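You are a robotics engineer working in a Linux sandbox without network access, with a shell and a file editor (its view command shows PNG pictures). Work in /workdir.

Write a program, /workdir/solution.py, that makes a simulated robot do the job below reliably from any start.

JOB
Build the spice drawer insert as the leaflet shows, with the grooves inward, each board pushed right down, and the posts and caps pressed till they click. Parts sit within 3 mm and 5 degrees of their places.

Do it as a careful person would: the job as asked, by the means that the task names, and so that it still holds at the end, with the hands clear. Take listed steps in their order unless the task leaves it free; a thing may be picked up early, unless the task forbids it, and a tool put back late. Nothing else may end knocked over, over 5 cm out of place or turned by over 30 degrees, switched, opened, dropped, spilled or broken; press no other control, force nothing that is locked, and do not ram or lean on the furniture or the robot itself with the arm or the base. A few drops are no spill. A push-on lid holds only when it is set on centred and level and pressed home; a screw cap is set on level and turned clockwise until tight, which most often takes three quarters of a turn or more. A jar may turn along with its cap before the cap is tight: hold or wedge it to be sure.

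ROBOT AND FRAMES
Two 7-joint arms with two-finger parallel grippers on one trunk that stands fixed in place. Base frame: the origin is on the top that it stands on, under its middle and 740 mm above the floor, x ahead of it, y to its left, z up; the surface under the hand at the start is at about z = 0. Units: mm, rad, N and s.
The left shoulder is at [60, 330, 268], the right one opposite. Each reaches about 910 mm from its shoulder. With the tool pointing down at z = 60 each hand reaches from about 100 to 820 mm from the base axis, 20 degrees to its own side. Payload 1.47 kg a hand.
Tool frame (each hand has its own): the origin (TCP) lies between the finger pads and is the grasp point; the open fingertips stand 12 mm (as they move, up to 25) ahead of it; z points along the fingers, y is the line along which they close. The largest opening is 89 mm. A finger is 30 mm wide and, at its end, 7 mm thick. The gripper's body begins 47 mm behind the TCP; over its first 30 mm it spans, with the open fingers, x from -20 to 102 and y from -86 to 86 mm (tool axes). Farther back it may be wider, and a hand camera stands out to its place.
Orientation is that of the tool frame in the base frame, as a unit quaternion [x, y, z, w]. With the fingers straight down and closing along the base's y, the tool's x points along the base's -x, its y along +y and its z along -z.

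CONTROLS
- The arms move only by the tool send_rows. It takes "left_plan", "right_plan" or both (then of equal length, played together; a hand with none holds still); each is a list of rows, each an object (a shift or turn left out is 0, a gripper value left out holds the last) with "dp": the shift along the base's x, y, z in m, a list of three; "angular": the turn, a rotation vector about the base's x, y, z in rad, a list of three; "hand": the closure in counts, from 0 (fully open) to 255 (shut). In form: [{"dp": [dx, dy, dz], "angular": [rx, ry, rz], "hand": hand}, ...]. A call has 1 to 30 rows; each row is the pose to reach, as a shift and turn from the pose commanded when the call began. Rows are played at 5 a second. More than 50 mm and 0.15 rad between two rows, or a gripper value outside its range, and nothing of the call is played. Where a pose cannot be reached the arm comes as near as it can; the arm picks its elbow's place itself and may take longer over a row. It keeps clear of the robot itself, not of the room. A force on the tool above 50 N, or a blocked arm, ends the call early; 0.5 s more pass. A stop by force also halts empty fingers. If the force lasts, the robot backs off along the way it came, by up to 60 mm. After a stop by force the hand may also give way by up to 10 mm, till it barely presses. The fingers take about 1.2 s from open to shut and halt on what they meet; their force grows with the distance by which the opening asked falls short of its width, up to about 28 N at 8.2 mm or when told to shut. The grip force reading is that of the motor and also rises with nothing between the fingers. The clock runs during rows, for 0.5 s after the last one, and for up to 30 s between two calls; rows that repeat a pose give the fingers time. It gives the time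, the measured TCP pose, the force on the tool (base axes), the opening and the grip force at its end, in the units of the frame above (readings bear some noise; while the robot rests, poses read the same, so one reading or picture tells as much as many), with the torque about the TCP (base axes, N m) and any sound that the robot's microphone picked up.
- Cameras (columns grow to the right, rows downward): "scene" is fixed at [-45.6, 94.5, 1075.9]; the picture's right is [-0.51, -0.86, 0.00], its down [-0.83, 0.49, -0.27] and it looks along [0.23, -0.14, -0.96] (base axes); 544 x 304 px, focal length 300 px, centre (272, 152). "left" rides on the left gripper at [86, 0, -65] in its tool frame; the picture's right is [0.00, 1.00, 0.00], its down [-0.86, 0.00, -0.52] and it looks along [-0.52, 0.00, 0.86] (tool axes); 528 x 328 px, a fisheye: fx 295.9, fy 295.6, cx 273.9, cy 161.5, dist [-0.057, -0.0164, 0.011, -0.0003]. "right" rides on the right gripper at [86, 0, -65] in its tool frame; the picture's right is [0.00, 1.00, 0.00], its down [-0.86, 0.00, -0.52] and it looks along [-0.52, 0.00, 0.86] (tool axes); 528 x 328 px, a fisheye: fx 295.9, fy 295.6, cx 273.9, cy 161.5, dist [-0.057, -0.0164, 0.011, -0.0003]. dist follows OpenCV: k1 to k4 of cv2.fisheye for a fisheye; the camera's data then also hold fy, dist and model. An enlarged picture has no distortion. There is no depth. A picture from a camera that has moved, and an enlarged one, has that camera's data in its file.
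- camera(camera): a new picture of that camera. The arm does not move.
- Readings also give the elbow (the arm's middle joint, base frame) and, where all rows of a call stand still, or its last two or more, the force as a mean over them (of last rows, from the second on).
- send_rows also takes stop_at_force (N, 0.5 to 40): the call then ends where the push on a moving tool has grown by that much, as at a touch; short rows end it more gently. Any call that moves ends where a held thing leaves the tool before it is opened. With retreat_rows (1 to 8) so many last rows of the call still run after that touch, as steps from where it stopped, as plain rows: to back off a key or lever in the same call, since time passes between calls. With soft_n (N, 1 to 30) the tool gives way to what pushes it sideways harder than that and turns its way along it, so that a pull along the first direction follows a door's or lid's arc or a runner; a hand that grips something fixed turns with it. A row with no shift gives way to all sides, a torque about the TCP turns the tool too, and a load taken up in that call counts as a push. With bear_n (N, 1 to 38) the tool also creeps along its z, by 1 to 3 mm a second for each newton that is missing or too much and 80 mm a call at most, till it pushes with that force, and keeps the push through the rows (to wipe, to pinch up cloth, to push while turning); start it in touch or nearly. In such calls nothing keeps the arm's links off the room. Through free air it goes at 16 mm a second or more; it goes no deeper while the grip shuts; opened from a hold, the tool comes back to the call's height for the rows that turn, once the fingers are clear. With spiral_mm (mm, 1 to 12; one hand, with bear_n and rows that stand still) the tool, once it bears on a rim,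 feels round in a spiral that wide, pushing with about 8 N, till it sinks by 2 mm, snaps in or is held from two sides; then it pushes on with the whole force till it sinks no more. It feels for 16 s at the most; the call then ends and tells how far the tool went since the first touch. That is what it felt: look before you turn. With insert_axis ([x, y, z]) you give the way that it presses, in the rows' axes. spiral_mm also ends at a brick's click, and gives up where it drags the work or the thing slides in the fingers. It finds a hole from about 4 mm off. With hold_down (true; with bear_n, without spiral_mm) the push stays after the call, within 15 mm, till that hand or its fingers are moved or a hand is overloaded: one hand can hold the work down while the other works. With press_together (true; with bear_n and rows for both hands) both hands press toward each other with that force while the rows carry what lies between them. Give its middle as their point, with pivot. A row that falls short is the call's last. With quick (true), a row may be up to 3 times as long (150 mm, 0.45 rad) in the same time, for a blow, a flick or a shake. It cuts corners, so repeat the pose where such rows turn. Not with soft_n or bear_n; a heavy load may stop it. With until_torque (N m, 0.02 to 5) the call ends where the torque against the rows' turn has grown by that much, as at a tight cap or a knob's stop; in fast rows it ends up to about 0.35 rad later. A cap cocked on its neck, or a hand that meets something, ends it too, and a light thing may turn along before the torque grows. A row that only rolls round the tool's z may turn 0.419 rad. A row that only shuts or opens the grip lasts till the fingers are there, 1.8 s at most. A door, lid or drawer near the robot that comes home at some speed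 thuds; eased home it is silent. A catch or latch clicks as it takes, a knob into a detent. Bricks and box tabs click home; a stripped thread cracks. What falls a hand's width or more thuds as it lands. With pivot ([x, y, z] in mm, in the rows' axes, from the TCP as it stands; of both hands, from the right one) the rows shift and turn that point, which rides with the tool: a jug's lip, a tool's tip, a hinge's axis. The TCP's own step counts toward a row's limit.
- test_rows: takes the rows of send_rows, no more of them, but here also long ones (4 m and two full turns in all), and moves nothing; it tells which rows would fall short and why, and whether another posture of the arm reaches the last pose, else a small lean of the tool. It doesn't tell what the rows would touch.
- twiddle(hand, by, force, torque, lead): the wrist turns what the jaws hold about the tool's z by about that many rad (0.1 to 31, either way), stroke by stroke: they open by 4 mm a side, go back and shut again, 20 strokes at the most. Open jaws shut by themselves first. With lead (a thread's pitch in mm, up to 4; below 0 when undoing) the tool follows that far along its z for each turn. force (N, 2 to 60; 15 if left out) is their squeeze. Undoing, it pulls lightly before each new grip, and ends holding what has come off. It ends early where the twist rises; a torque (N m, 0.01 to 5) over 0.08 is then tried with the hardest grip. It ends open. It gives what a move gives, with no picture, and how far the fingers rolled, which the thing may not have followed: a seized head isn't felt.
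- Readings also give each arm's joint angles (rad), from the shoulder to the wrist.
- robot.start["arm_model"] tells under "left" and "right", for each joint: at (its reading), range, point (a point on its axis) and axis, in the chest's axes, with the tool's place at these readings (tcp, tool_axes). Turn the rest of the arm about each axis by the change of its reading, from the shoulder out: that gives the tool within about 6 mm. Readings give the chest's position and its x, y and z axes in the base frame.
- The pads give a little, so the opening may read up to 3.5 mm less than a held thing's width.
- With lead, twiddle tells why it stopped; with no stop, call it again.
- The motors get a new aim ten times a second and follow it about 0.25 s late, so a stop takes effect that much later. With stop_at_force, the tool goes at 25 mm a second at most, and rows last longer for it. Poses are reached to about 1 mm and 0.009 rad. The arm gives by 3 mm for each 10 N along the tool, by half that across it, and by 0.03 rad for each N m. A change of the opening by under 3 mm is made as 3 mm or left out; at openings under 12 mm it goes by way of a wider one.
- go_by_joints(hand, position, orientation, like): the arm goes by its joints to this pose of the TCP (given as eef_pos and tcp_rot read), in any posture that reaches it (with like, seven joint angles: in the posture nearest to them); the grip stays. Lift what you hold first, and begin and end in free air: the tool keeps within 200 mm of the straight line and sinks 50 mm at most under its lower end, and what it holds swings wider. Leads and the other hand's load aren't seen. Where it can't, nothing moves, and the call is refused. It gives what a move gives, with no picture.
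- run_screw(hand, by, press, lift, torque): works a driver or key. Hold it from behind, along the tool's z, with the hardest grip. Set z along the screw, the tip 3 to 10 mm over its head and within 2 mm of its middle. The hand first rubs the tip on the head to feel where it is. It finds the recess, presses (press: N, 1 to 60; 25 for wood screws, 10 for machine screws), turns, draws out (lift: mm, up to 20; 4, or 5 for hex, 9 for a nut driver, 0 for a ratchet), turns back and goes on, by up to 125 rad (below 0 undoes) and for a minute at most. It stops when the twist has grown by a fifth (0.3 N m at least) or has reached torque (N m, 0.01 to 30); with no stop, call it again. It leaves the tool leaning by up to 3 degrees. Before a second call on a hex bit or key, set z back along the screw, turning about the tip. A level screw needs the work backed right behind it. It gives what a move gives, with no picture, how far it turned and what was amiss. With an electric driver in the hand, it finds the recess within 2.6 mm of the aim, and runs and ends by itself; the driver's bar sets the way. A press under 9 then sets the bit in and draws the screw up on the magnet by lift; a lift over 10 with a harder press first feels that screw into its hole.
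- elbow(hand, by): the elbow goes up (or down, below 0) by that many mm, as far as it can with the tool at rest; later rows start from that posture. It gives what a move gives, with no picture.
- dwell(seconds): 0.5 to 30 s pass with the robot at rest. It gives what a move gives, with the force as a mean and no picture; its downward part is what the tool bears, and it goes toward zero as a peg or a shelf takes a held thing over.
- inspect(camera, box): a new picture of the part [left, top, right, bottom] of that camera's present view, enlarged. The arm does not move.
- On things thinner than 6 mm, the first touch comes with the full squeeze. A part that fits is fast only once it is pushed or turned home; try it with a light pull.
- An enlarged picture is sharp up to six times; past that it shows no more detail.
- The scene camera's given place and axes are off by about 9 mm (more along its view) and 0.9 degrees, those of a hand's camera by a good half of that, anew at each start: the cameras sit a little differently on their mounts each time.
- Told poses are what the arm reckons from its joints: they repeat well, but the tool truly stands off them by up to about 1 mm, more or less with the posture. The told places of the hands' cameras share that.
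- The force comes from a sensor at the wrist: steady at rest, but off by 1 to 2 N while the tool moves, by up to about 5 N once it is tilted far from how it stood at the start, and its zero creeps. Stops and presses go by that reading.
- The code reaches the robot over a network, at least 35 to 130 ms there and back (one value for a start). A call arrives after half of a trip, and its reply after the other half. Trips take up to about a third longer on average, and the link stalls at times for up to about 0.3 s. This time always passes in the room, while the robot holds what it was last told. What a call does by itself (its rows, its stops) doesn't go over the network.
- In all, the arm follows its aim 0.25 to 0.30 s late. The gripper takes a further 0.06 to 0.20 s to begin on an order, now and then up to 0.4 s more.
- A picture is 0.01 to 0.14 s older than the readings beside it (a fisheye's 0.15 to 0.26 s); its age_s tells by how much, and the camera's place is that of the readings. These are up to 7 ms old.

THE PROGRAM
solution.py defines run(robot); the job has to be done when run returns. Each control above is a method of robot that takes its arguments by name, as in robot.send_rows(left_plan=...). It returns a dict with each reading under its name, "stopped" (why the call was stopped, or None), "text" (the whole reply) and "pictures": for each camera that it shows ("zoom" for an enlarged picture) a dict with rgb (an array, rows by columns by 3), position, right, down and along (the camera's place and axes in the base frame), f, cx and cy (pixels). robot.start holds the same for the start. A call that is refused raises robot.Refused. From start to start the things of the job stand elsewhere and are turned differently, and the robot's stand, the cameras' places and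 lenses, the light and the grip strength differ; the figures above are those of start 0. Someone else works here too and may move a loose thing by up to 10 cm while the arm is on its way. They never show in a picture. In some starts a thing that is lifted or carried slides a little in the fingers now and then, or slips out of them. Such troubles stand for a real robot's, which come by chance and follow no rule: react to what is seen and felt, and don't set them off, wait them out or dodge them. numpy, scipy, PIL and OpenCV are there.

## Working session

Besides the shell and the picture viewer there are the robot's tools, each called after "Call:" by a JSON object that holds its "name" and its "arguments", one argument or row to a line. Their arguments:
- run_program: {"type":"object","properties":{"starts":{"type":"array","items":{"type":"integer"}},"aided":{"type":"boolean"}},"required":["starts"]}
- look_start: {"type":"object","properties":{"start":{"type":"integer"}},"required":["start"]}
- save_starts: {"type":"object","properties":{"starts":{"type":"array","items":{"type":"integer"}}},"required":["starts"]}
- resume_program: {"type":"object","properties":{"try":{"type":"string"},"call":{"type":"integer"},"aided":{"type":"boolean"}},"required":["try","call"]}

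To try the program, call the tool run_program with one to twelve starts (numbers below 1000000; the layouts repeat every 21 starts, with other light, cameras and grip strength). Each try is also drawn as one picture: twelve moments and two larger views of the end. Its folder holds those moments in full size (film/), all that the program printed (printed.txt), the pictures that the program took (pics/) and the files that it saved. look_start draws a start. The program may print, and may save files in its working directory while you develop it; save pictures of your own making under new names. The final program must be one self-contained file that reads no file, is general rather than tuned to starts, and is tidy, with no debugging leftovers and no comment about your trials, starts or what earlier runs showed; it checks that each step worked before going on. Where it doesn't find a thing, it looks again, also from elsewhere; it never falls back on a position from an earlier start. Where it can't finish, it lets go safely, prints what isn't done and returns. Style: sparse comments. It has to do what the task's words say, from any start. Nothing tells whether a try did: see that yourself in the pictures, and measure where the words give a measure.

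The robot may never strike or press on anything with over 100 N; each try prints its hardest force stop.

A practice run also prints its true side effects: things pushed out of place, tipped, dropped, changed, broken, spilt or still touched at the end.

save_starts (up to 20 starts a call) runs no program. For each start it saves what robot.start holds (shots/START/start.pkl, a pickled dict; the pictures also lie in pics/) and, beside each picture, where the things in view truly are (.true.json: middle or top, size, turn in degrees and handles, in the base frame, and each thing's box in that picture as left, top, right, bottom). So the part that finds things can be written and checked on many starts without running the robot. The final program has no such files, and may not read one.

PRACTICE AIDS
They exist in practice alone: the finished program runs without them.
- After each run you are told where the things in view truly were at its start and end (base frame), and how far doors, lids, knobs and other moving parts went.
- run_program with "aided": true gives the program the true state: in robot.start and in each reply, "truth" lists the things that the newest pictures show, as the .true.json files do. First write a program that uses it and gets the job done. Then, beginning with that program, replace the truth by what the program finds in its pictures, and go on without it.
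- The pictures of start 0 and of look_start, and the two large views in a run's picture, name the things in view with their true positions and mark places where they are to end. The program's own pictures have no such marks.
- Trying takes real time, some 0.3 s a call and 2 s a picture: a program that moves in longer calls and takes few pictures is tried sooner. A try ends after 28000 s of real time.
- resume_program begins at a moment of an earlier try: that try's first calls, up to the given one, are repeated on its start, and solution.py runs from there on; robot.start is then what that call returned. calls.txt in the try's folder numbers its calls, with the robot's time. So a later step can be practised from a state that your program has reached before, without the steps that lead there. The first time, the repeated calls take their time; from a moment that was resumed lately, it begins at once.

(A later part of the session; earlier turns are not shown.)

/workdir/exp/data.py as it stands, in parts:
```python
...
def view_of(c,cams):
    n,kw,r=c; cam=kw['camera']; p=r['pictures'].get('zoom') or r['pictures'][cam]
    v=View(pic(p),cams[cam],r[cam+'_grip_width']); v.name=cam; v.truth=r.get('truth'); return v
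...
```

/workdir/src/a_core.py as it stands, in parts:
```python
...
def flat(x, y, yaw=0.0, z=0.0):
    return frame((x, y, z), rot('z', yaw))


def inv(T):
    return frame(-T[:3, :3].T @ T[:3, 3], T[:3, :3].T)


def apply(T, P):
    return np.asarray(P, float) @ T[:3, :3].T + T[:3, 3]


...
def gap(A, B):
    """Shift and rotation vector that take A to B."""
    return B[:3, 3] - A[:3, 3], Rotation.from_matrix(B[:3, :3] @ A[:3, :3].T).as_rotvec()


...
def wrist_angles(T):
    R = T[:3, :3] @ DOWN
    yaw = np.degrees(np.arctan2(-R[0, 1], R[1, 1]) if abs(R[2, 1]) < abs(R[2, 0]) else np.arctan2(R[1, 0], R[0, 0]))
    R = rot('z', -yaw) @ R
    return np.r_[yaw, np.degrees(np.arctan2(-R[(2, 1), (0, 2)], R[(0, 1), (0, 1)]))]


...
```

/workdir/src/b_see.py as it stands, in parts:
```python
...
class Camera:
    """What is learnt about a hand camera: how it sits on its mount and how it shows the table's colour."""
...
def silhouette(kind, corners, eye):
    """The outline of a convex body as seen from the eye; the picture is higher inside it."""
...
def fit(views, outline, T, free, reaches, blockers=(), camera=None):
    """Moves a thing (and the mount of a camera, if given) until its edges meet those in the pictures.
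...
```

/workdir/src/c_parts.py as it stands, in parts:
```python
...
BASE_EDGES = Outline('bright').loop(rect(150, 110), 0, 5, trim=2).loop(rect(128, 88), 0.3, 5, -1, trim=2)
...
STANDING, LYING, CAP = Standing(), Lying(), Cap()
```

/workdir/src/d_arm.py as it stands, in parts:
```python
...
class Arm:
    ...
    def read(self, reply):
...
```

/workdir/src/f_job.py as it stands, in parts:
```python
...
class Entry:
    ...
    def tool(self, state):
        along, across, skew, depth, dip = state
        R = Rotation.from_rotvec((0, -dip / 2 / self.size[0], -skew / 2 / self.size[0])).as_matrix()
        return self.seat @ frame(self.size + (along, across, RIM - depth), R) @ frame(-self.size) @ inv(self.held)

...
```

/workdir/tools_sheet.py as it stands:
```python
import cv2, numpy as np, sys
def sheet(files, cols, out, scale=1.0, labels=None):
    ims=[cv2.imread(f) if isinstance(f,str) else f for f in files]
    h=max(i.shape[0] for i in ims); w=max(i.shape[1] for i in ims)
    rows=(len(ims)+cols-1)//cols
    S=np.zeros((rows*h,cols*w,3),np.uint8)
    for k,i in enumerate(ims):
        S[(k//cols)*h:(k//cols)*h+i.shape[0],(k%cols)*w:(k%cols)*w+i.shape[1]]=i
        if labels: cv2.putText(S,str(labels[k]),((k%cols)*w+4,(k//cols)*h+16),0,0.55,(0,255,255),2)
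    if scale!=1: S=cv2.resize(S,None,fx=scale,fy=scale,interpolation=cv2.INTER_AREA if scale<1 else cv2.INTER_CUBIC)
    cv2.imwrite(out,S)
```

```bash
cd /workdir && cat > tmp/k2.py <<'EOF'
exec(open('/workdir/exp/data.py').read())
D=pickle.load(open('tmp/cal.pkl','rb'))
def capfit(v,T):
    for _ in range(2):
        o=silhouette('shade',CAP.shape,apply(inv(T),v.eye)); T,sh=fit([v],o,T,(0,1,2),(4,2.5,1.5,0.8,0.8))
    return T,sh
seen=set()
for run,d in D.items():
    s=int(run.split('start')[1])
    if s in seen: continue
    seen.add(s)
    cams={}
    for k,(m,t) in d['mounts'].items(): cams[k]=Camera(); cams[k].mount=m.copy(); cams[k].table=t
    views=[view_of(c,cams) for c in d['right']]
    L=d['log'][1]; tb=d['base']
    B0=flat(*tb['centre'][:2],tb['yaw'],12)
    caps=[(view_of(c,cams),seen_ if seen_ is not None else T) for k,T,seen_,c in d['ex'] if k=='Cap' and c[1]['camera']=='right' and c[0]=='inspect'][:4]
    row=f'{s:3d} yaw {tb["yaw"]%180:4.0f}'
    for name,free in (('A',(0,1,2,5)),('B',(0,1,5))):
        cams['right'].mount=np.zeros(6)
        B,sh=fit(views,BASE_EDGES,B0,free,(14,11,8,5,3,2,1.2,1.2),camera=cams['right'])
        z=[capfit(v,T) for v,T in caps]; z=[T[2,3] for T,sh_ in z if sh_>0.7]
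        row+=f' | {name} {gap(B0,B)[0].round(1)} m {cams["right"].mount.round(1)} capz {np.round(z,1)}'
    print(row,flush=True)
EOF
timeout 570 python tmp/k2.py
```

```text
 13 yaw   89 | A [-1.   0.3 -0.8] m [-6.3 -1.5 -7.7  1.5  3.2 -0.7] capz [1.9 1.4 2.4 2.2] | B [-0.9  0.1  0. ] m [-6.2 -1.9 -8.6 -0.6  3.1 -0.9] capz [2.6 1.9 3.1 2.9]
 15 yaw   86 | A [-0.2  1.9 -1.6] m [1.6 1.3 2.9 2.7 8.  3.1] capz [ 0.8 -0.7  0.7  0.7] | B [-0.1  1.6  0. ] m [ 1.5  0.4  1.3 -2.1  8.6  2.7] capz [ 2.1 -0.2  2.   2.1]
 16 yaw  176 | A [ 0.4 -0.2 -1.2] m [-1.5  2.6  9.9  2.5 -5.7 -3.7] capz [-0.1  1.1  0.9  1.2] | B [ 0.4 -0.2  0. ] m [-1.6  1.7  8.6 -1.5 -5.3 -3.2] capz [0.1 2.  1.8 2.1]
 17 yaw   95 | A [-0.2 -1.2 -0.4] m [-1.4  3.4  4.2  1.7 -4.8 -8.5] capz [2.3 2.2 2.4 2.1] | B [-0.2 -1.2  0. ] m [-1.3  3.3  3.8  0.7 -4.9 -8.5] capz [2.6 2.5 2.7 2.4]
 19 yaw  164 | A [ 0.   0.2 -0.8] m [ 0.7 -3.9  2.7 -1.  -0.4 11.9] capz [0.1 1.9 1.7 2.1] | B [0.1 0.2 0. ] m [ 0.8 -4.4  1.9 -3.6 -0.6 12. ] capz [0.2 2.5 2.3 2.7]
 22 yaw   99 | A [ 0.1 -0.7 -0.6] m [ 5.3  2.2 -4.   1.2 -4.5 -0.3] capz [2.5 2.5 1.9 2.7] | B [ 0.2 -0.8  0. ] m [ 5.4  1.9 -4.6 -0.4 -4.7 -0.4] capz [3.  3.1 2.4 3.2]
 23 yaw   81 | A [-0.4 -1.3 -1.1] m [ 6.1  2.6 -4.7  6.2  0.9  0.4] capz [ 1.3 -0.1  1.5  1. ] | B [-0.3 -1.5  0. ] m [ 6.3  2.1 -5.9  3.4  0.6  0.3] capz [2.3 0.4 2.5 1.7]
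 24 yaw   97 | A [-1.1 -0.2 -0.2] m [-5.8  1.5  4.7  2.4  3.3  5. ] capz [2.  2.1 2.1 2.4] | B [-1.1 -0.3  0. ] m [-5.8  1.4  4.5  1.8  3.3  5. ] capz [2.1 2.2 2.3 2.5]
 25 yaw   85 | A [ 0.2 -0.  -1.2] m [ 9.7 -2.3 -0.  -2.5 -3.1 -1.5] capz [1.2 1.  1.5 1.5] | B [ 0.3 -0.3  0. ] m [ 9.8 -2.9 -1.3 -5.7 -3.  -1.8] capz [2.3 1.8 2.6 2.6]
 27 yaw   85 | A [-0.1 -0.7 -0.3] m [ -1.5   1.  -11.9   5.9   2.4   3.1] capz [] | B [-0.1 -0.7  0. ] m [ -1.5   0.9 -12.2   5.1   2.4   3. ] capz []
 29 yaw   87 | A [ 1.3 -1.  -0.6] m [ 6.  -3.8  8.7 -6.9 -2.5  2.4] capz [2.  0.3 1.9 2.1] | B [ 1.3 -1.1  0. ] m [ 6.1 -4.   8.1 -8.4 -2.4  2.2] capz [2.5 0.6 2.4 2.6]
 33 yaw   76 | A [-1.1  0.8 -0.7] m [ 2.   3.3  3.8  1.7  6.  -0.4] capz [2.1 2.1 1.6 2.1] | B [-1.1  0.7  0. ] m [ 2.1  3.   3.1 -0.   6.  -0.6] capz [2.7 2.6 2.2 2.7]
 26 yaw   82 | A [ 0.5  0.5 -0.8] m [  5.3   1.3 -10.    8.6   6.2   4. ] capz [1.9 0.5 1.7 1.8] | B [0.6 0.4 0. ] m [  5.4   0.9 -10.8   6.2   6.3   3.7] capz [2.6 0.9 2.4 2.3]
 28 yaw  176 | A [-0.2 -1.1 -0.4] m [ 0.6 -0.2 -2.1 -6.2 -4.8  7.2] capz [1.8 2.  1.7 2.6] | B [-0.2 -1.1  0. ] m [ 0.5 -0.6 -2.5 -7.5 -4.7  7.3] capz [1.9 2.3 2.  2.9]
 30 yaw  105 | A [ 0.4  0.3 -0.9] m [ 2.  -3.2  4.  -3.6 -6.8 -1. ] capz [1.8 1.3 1.4 0.1] | B [0.4 0.2 0. ] m [ 2.2 -3.7  3.1 -6.2 -7.2 -1. ] capz [2.6 1.9 2.2 0.4]
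 31 yaw   87 | A [-1.4 -0.7 -0.3] m [ -0.7   2.5 -20.   -0.9   2.1  -2.1] capz [] | B [-1.4 -0.8  0. ] m [ -0.7   2.4 -20.3  -1.7   2.   -2.2] capz []
 32 yaw   90 | A [ 0.8 -0.4 -0.8] m [  1.1   1.  -13.3  -1.1   5.9   7.1] capz [1.8 1.7 2.3 2.4] | B [ 0.8 -0.6  0. ] m [  1.2   0.7 -14.1  -3.    5.8   6.8] capz [2.5 2.3 3.  3.1]
 34 yaw   89 | A [-0.1  0.5 -1. ] m [-5.8 -0.4  7.2  1.9 -0.4  4.3] capz [1.  1.1 1.3 1.3] | B [0.  0.3 0. ] m [-5.6 -0.8  6.1 -0.7 -0.6  4.1] capz [1.9 1.8 2.3 2.2]
 35 yaw  102 | A [-0.4  1.  -1.2] m [ 5.4  1.5  0.3  9.8 15.  -0.6] capz [1.2 0.9 1.1 1.5] | B [-0.3  0.9  0. ] m [ 5.8  0.9 -0.9  6.3 14.  -0.3] capz [2.2 1.7 2.1 2.5]
 36 yaw   86 | A [-1.1 -0.3  0.1] m [ 0.7 -0.4 -9.9 11.3 -8.4 -4.8] capz [] | B [-1.1 -0.3  0. ] m [ 0.7 -0.4 -9.8 11.5 -8.4 -4.7] capz []
 37 yaw  176 | A [ 0.2  0.6 -1.1] m [ 5.6  1.9  1.5 -3.  -1.  -8.4] capz [0.2 1.7 1.1 1.5] | B [0.2 0.6 0. ] m [ 5.7  1.   0.4 -6.7 -1.6 -7.6] capz [0.4 2.5 1.9 2.2]
 38 yaw   95 | A [-1.1  0.2 -0.4] m [ 0.2 -1.4 -2.8 -1.1 -2.7 -1. ] capz [1.8 2.4 2.1 2.5] | B [-1.   0.1  0. ] m [ 0.3 -1.6 -3.2 -2.2 -2.8 -1.2] capz [2.2 2.7 2.5 2.8]
 42 yaw   87 | A [-0.6  0.7 -0.8] m [ 1.4 -8.4  5.   7.5  2.2  5.8] capz [1.8 0.9 1.9 1.8] | B [-0.5  0.5  0. ] m [ 1.4 -8.8  4.2  5.2  2.5  5.6] capz [2.5 1.4 2.6 2.5]
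 43 yaw   99 | A [-0.8  0.9 -1.3] m [-0.8 -2.6  5.   2.   1.3 -0.7] capz [1.1 1.2 1.5 1.7] | B [-0.6  0.6  0. ] m [-0.6 -3.1  3.7 -1.2  0.9 -0.9] capz [2.3 2.4 2.7 2.9]
 44 yaw   81 | A [-0.5  0.1 -0.4] m [ 1.5  5.3 -6.  -3.2 -8.2 -5.1] capz [2.4 0.9 1.2 2. ] | B [-0.4 -0.   0. ] m [ 1.5  5.1 -6.4 -4.2 -8.2 -5.2] capz [2.8 1.1 1.6 2.4]
 45 yaw   97 | A [-1.8  2.3 -0.3] m [-2.4  4.9  2.8 -2.7 -3.2  8.2] capz [2.3 0.9 3.  3. ] | B [-1.7  2.2  0. ] m [-2.4  4.8  2.4 -3.5 -3.1  8.2] capz [2.6 1.1 3.3 3.3]
 46 yaw   85 | A [ 0.8 -0.6 -0.2] m [  0.1   4.4 -15.6   7.8   0.8  -2.7] capz [1.9 1.8 2.3 2.6] | B [ 0.8 -0.7  0. ] m [  0.1   4.3 -15.8   7.2   0.8  -2.8] capz [2.1 1.9 2.5 2.8]
 47 yaw   82 | A [-1.6  0.9 -1.7] m [ -0.5  -1.   13.9  -4.1   9.1 -11.9] capz [ 0.7 -0.8  0.8  0.5] | B [-1.5  0.8  0. ] m [ -0.4  -1.5  12.1  -7.9   8.8 -12.2] capz [2.3 0.  2.4 1.8]
 48 yaw   85 | A [ 0.2  0.2 -1.6] m [ 2.1  5.6  7.5 12.8  2.8 -6.9] capz [ 1.  -0.5  0.9  1.1] | B [0.3 0.  0. ] m [ 2.2  4.8  5.8  8.4  2.6 -7.3] capz [2.3 0.1 2.3 2.4]
 49 yaw  176 | A [-1.3 -0.6 -0.9] m [-6.2  3.7 10.9  4.1 -1.9 -5.3] capz [0.8 1.4 1.4 1.7] | B [-1.3 -0.5  0. ] m [-6.2  3.   9.9  1.2 -1.9 -4.9] capz [0.9 2.1 2.1 2.4]
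 50 yaw   87 | A [ 0.1  0.2 -0.8] m [-4.4 -0.1 -5.8 -1.6  1.  -4.2] capz [1.9 0.  1.8 1.7] | B [0.2 0.1 0. ] m [-4.3 -0.4 -6.7 -3.6  0.7 -4.2] capz [2.6 0.4 2.6 2.4]
 51 yaw  105 | A [-1.3 -0.8 -0.5] m [-5.  -1.9 10.7 -2.2 -3.8  2.5] capz [2.1 2.1 2.  0.2] | B [-1.2 -0.9  0. ] m [-4.9 -2.1 10.2 -3.6 -4.   2.5] capz [2.5 2.4 2.4 0.4]
 57 yaw   86 | A [-1.1  0.8 -0.9] m [-2.1 -2.9 10.2 -1.1 -5.1  0.8] capz [ 1.6 -0.1  1.6  1.7] | B [-1.   0.7  0. ] m [-2.  -3.1  9.2 -3.1 -5.1  0.6] capz [2.5 0.3 2.5 2.5]
 58 yaw  176 | A [ 0.5  0.3 -2.3] m [ 1.7 -5.8 -2.2  0.8  0.9 -8.5] capz [-1.2  0.4  0.9  0.7] | B [0.7 0.4 0. ] m [ 1.7 -7.7 -4.6 -6.4  1.1 -8.4] capz [-0.8  2.2  2.7  2.5]
 52 yaw   87 | A [0.3 0.2 0. ] m [ 4.8  0.4  6.4  3.6 -0.7 -6.2] capz [2.2 0.8 2.2 2.3] | B [0.3 0.2 0. ] m [ 4.8  0.4  6.5  3.7 -0.7 -6.2] capz [2.2 0.8 2.2 2.2]
 53 yaw   90 | A [ 1.4  1.1 -1.1] m [ 2.1 -5.2 -7.2  0.4 -0.  -8.7] capz [1.5 0.9 1.5 1.5] | B [1.5 0.9 0. ] m [ 2.3 -5.9 -8.3 -2.8 -0.2 -8.9] capz [2.4 1.5 2.4 2.4]
 54 yaw   76 | A [-0.6 -0.2 -0.4] m [-1.4 -0.1 -4.3  3.1  1.9 -2.7] capz [2.4 0.5 2.2 2.6] | B [-0.5 -0.3  0. ] m [-1.4 -0.3 -4.7  2.   2.  -2.8] capz [2.8 0.7 2.6 3. ]
 55 yaw   89 | A [-1.  -0.7 -0.2] m [  0.    1.   -1.5 -12.    4.1 -11.1] capz [2.4 0.6 3.3 2.6] | B [-1.  -0.7  0. ] m [  0.1   0.9  -1.7 -12.5   4.1 -11.2] capz [2.6 0.7 3.4 2.7]
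 56 yaw  102 | A [-0.1  0.2 -0.4] m [-1.4 -4.6 -5.7  0.3  5.9  7.5] capz [1.9 1.9 2.2 2.8] | B [-0.1  0.2  0. ] m [-1.3 -4.7 -6.1 -0.7  5.7  7.5] capz [2.2 2.1 2.5 3.2]
 59 yaw   95 | A [ 0.3  0.5 -1.6] m [ 1.7 -2.7 -7.5 -0.3 -1.6  9.6] capz [ 0.8 -0.  -0.8  1.3] | B [0.5 0.2 0. ] m [ 2.  -3.6 -9.  -4.8 -1.9  9.2] capz [ 2.1  0.9 -0.3  2.7]
 60 yaw   78 | A [ 0.4 -1.3 -0.6] m [ 1.  -6.  -4.9  2.2 -0.4 -7.9] capz [2.2 0.2 1.1 2.1] | B [ 0.5 -1.4  0. ] m [ 1.  -6.3 -5.5  0.6 -0.3 -8.2] capz [2.8 0.5 1.8 2.6]
 61 yaw  164 | A [-0.6 -0.7 -0. ] m [ 0.4  3.9 -1.   8.8  4.9  4.1] capz [2.  2.3 2.8] | B [-0.6 -0.7  0. ] m [ 0.4  3.9 -1.   8.7  4.9  4.1] capz [2.  2.3 2.8]
 70 yaw  176 | A [-1.5 -2.4  2.2] m [ -4.4   7.5  -3.3  -1.8  -2.2 -10.1] capz [4.1 3.5 5.3 5.1] | B [-1.5 -2.4  0. ] m [ -4.    9.5  -1.2   6.5  -3.  -11.5] capz [4.  1.  3.9 3.6]
 71 yaw   87 | A [ 0.5 -1.  -1.3] m [ -1.   -6.9 -11.6  -0.4   4.3   3.5] capz [0.9 0.3 0.4 0.9] | B [ 0.6 -1.2  0. ] m [ -0.8  -7.4 -12.8  -3.4   3.7   3.3] capz [2.  1.7 1.8 2. ]
 78 yaw   86 | A [-0.  -0.1 -1. ] m [-2.5  1.8 -8.9 -1.7 -4.9 -1.3] capz [ 1.2 -0.2  1.2  1.5] | B [ 0.1 -0.3  0. ] m [-2.5  1.2 -9.9 -4.6 -4.8 -1.6] capz [2.  0.1 2.  2.3]
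 79 yaw  176 | A [-1.1  0.5 -0. ] m [ 1.2 -1.8  7.4 -6.   3.3 -6.4] capz [0.7 2.7 2.6 2.4] | B [-1.1  0.5  0. ] m [ 1.2 -1.8  7.4 -6.1  3.3 -6.4] capz [0.7 2.7 2.7 2.5]
```

```bash
cd /workdir && cat > tmp/k3.py <<'EOF'
exec(open('/workdir/exp/data.py').read())
D=pickle.load(open('tmp/cal.pkl','rb'))
for run in ('runs/062_start70','runs/049_start49','runs/049_start58','runs/062_start79','runs/062_start54','runs/049_start45'):
    d=D[run]; cams={}
    for k,(m,t) in d['mounts'].items(): cams[k]=Camera(); cams[k].mount=m.copy(); cams[k].table=t
    views=[view_of(c,cams) for c in d['right']]; tb=d['base']; B0=flat(*tb['centre'][:2],tb['yaw'],12)
    cams['right'].mount=np.zeros(6)
    B,sh=fit(views,BASE_EDGES,B0,(0,1,5),(14,11,8,5,3,2,1.2,1.2),camera=cams['right'])
    print(run,views[0].f,views[0].c,gap(B0,B)[0],cams['right'].mount,[c[2]['truth'] and [t['centre'][:2] for t in c[2]['truth'] if 'base' in t['name']] for c in d['right']][::5])
    for v,c in zip(views,d['right']):
        Q,s=fit([v],BASE_EDGES,B,(0,1,2,5),(2,1.2,1.2))
        print('   ',v.tool[:3,3].round(),wrist_angles(v.tool).round(),gap(B,Q)[0],round(1000*gap(B,Q)[1][2],1),round(s,2),np.round(c[2]['right_joint angles'],1))
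EOF
timeout 570 python tmp/k3.py
```

```text
runs/062_start70 [295.9 295.6] [273.45 161.05] [-1.45 -2.39  0.  ] [ -4.02   9.48  -1.16   6.52  -3.04 -11.46] [[[276.0, -190.0]], [[276.0, -190.0]]]
    [ 367. -317.  213.] [-60.  30.  -0.] [-0.68  0.48  1.29] 0.8 1.0 [ 0.2 -0.3 -0.4  2.4  0.3  1.4 -2.4]
    [ 294. -237.  237.] [-25.  -0.  -0.] [-0.1  -0.13  0.45] -0.6 1.0 [ 0.4 -0.8  0.   2.7  0.   1.3 -2.3]
    [ 275. -146.  247.] [-90.   0.   0.] [ 0.23 -0.14  0.36] -1.3 1.0 [ 0.2 -0.8  0.4  2.6  0.3  1.3 -1.2]
    [ 270. -144.  139.] [-100.   35.    0.] [ 0.67 -0.03 -0.5 ] 1.0 1.0 [ 0.1 -0.9  0.4  3.1  1.1  0.9 -1.7]
    [ 299. -198.  207.] [-175.    0.    0.] [ 0.01 -0.07  0.14] -5.0 1.0 [-0.4 -1.   0.8  2.6  0.6  1.4 -0.2]
    [ 329. -204.  119.] [-100.   35.    0.] [ 0.01  0.12 -0.08] 2.4 1.0 [-0.1 -0.5  0.2  2.9  1.   0.8 -2.1]
runs/049_start49 [295.9 295.6] [273.45 161.05] [-1.28 -0.55  0.  ] [-6.23  3.    9.92  1.16 -1.88 -4.91] [[[276.0, -190.0]], [[276.0, -190.0]]]
    [ 365. -318.  210.] [-60.  30.   0.] [-0.07 -0.18 -0.39] 0.4 1.0 [ 0.2 -0.3 -0.4  2.4  0.3  1.4 -2.4]
    [ 293. -238.  235.] [-25.   0.   0.] [ 0.23  0.16 -0.23] -0.1 1.0 [ 0.4 -0.8  0.   2.7  0.   1.3 -2.3]
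    [ 274. -147.  245.] [-90.  -0.  -0.] [ 0.12  0.15 -0.12] 0.1 1.0 [ 0.2 -0.8  0.4  2.6  0.3  1.3 -1.2]
    [ 268. -145.  137.] [-100.   35.    0.] [-0.16 -0.03  0.18] -0.3 1.0 [ 0.2 -0.9  0.4  3.1  1.1  0.9 -1.7]
    [ 298. -199.  205.] [-175.   -0.    0.] [-0.07 -0.   -0.21] -0.4 1.0 [-0.4 -1.   0.7  2.7  0.6  1.3 -0.2]
    [ 328. -204.  117.] [-100.   35.   -0.] [-0.12 -0.28  0.43] 0.1 1.0 [-0.1 -0.5  0.2  2.9  1.   0.8 -2.1]
runs/049_start58 [295.9 295.6] [273.45 161.05] [0.68 0.42 0.  ] [ 1.72 -7.67 -4.61 -6.38  1.08 -8.37] [[[292.0, -201.0]], [[292.0, -201.0]]]
    [ 381. -328.  213.] [-60.  30.   0.] [ 0.03 -0.58 -1.11] 0.5 1.0 [ 0.2 -0.2 -0.4  2.3  0.3  1.4 -2.4]
    [ 310. -247.  238.] [-25.   0.   0.] [0.49 0.28 0.05] -2.0 1.0 [ 0.3 -0.8 -0.   2.6 -0.   1.3 -2.4]
    [ 291. -157.  247.] [-90.  -0.  -0.] [ 0.07  0.63 -0.16] -0.7 1.0 [ 0.2 -0.7  0.4  2.5  0.3  1.3 -1.2]
    [ 285. -154.  140.] [-100.   35.    0.] [-0.42  0.02  0.89] 0.1 0.99 [ 0.4 -0.8  0.   3.1  0.9  0.7 -1.7]
    [ 315. -208.  208.] [-175.    0.   -0.] [-0.12 -0.11 -0.38] -0.3 1.0 [-0.3 -0.8  0.6  2.6  0.4  1.2 -0.1]
    [ 346. -214.  120.] [-100.   35.    0.] [-0.27 -0.32  0.5 ] 0.1 1.0 [ 0.3 -0.5 -0.2  2.9  0.8  0.7 -2. ]
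runs/062_start79 [295.9 295.6] [273.45 161.05] [-1.11  0.52  0.  ] [ 1.21 -1.84  7.37 -6.09  3.26 -6.42] [[[292.0, -201.0]], [[292.0, -201.0]]]
    [ 383. -327.  213.] [-60.  30.   0.] [0.05 0.05 0.11] 0.2 1.0 [ 0.2 -0.2 -0.4  2.3  0.3  1.4 -2.4]
    [ 310. -247.  237.] [-25.   0.   0.] [ 0.12 -0.13 -0.01] -0.8 1.0 [ 0.3 -0.8 -0.   2.6 -0.   1.3 -2.4]
    [ 291. -156.  247.] [-90.  -0.   0.] [-0.    0.11 -0.2 ] -0.0 1.0 [ 0.2 -0.7  0.4  2.6  0.3  1.3 -1.2]
    [ 285. -154.  139.] [-100.   35.    0.] [-0.02 -0.09  0.19] 0.2 1.0 [ 0.4 -0.8  0.   3.1  0.9  0.7 -1.7]
    [ 316. -208.  206.] [-175.    0.   -0.] [-0.38 -0.02 -0.13] -0.9 1.0 [-0.3 -0.8  0.6  2.6  0.4  1.2 -0.1]
    [ 346. -213.  119.] [-100.   35.    0.] [ 0.02  0.08 -0.12] 0.8 1.0 [ 0.2 -0.5 -0.2  2.9  0.9  0.7 -2. ]
runs/062_start54 [295.9 295.6] [273.45 161.05] [-0.54 -0.26  0.  ] [-1.36 -0.25 -4.73  1.98  1.97 -2.76] [[[292.0, -177.0]], [[292.0, -177.0]]]
    [ 383. -304.  213.] [-60.  30.   0.] [ 0.14 -0.18 -0.15] 0.2 1.0 [ 0.2 -0.2 -0.4  2.3  0.3  1.4 -2.4]
    [ 309. -224.  237.] [-25.  -0.  -0.] [-0.17  0.18  0.2 ] -1.1 1.0 [ 0.4 -0.7  0.   2.6  0.   1.2 -2.3]
    [ 291. -133.  247.] [-90.  -0.   0.] [-0.11 -0.09 -0.34] -0.7 1.0 [ 0.2 -0.7  0.4  2.5  0.3  1.3 -1.1]
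    [ 287. -129.  141.] [-100.   35.   -0.] [ 0.05 -0.03  0.35] -0.3 1.0 [ 0.5 -0.7  0.1  3.   1.   0.6 -1.6]
    [ 316. -184.  207.] [-175.    0.   -0.] [-0.02  0.   -0.12] 0.4 1.0 [-0.2 -0.8  0.7  2.6  0.5  1.2  0. ]
    [ 346. -190.  120.] [-100.   35.    0.] [-0.07 -0.18  0.18] 0.5 1.0 [ 0.3 -0.4 -0.1  2.9  0.9  0.6 -2. ]
runs/049_start45 [295.9 295.6] [273.45 161.05] [-1.75  2.23  0.  ] [-2.4   4.78  2.39 -3.51 -3.12  8.18] [[[275.0, -188.0]], [[275.0, -188.0]]]
    [ 366. -314.  214.] [-60.  30.  -0.] [ 0.16 -0.36 -0.16] -1.4 1.0 [ 0.2 -0.3 -0.4  2.4  0.3  1.4 -2.4]
    [ 293. -234.  239.] [-25.  -0.  -0.] [-0.24  0.34  0.3 ] -0.5 1.0 [ 0.4 -0.8  0.   2.7  0.   1.3 -2.3]
    [ 276. -143.  249.] [-90.  -0.  -0.] [-0.14 -0.06  0.04] -0.1 1.0 [ 0.2 -0.7  0.4  2.5  0.3  1.3 -1.2]
    [ 269. -141.  141.] [-100.   35.   -0.] [-0.37 -0.07  0.43] -0.4 1.0 [ 0.1 -0.9  0.4  3.1  1.1  0.9 -1.7]
    [ 299. -195.  208.] [-175.    0.    0.] [0.04 0.02 0.01] 0.9 1.0 [-0.4 -1.   0.8  2.6  0.6  1.4 -0.2]
    [ 329. -200.  121.] [-100.   35.    0.] [ 0.23 -0.11  0.01] -1.3 1.0 [-0.1 -0.5  0.2  2.9  1.   0.8 -2. ]
```

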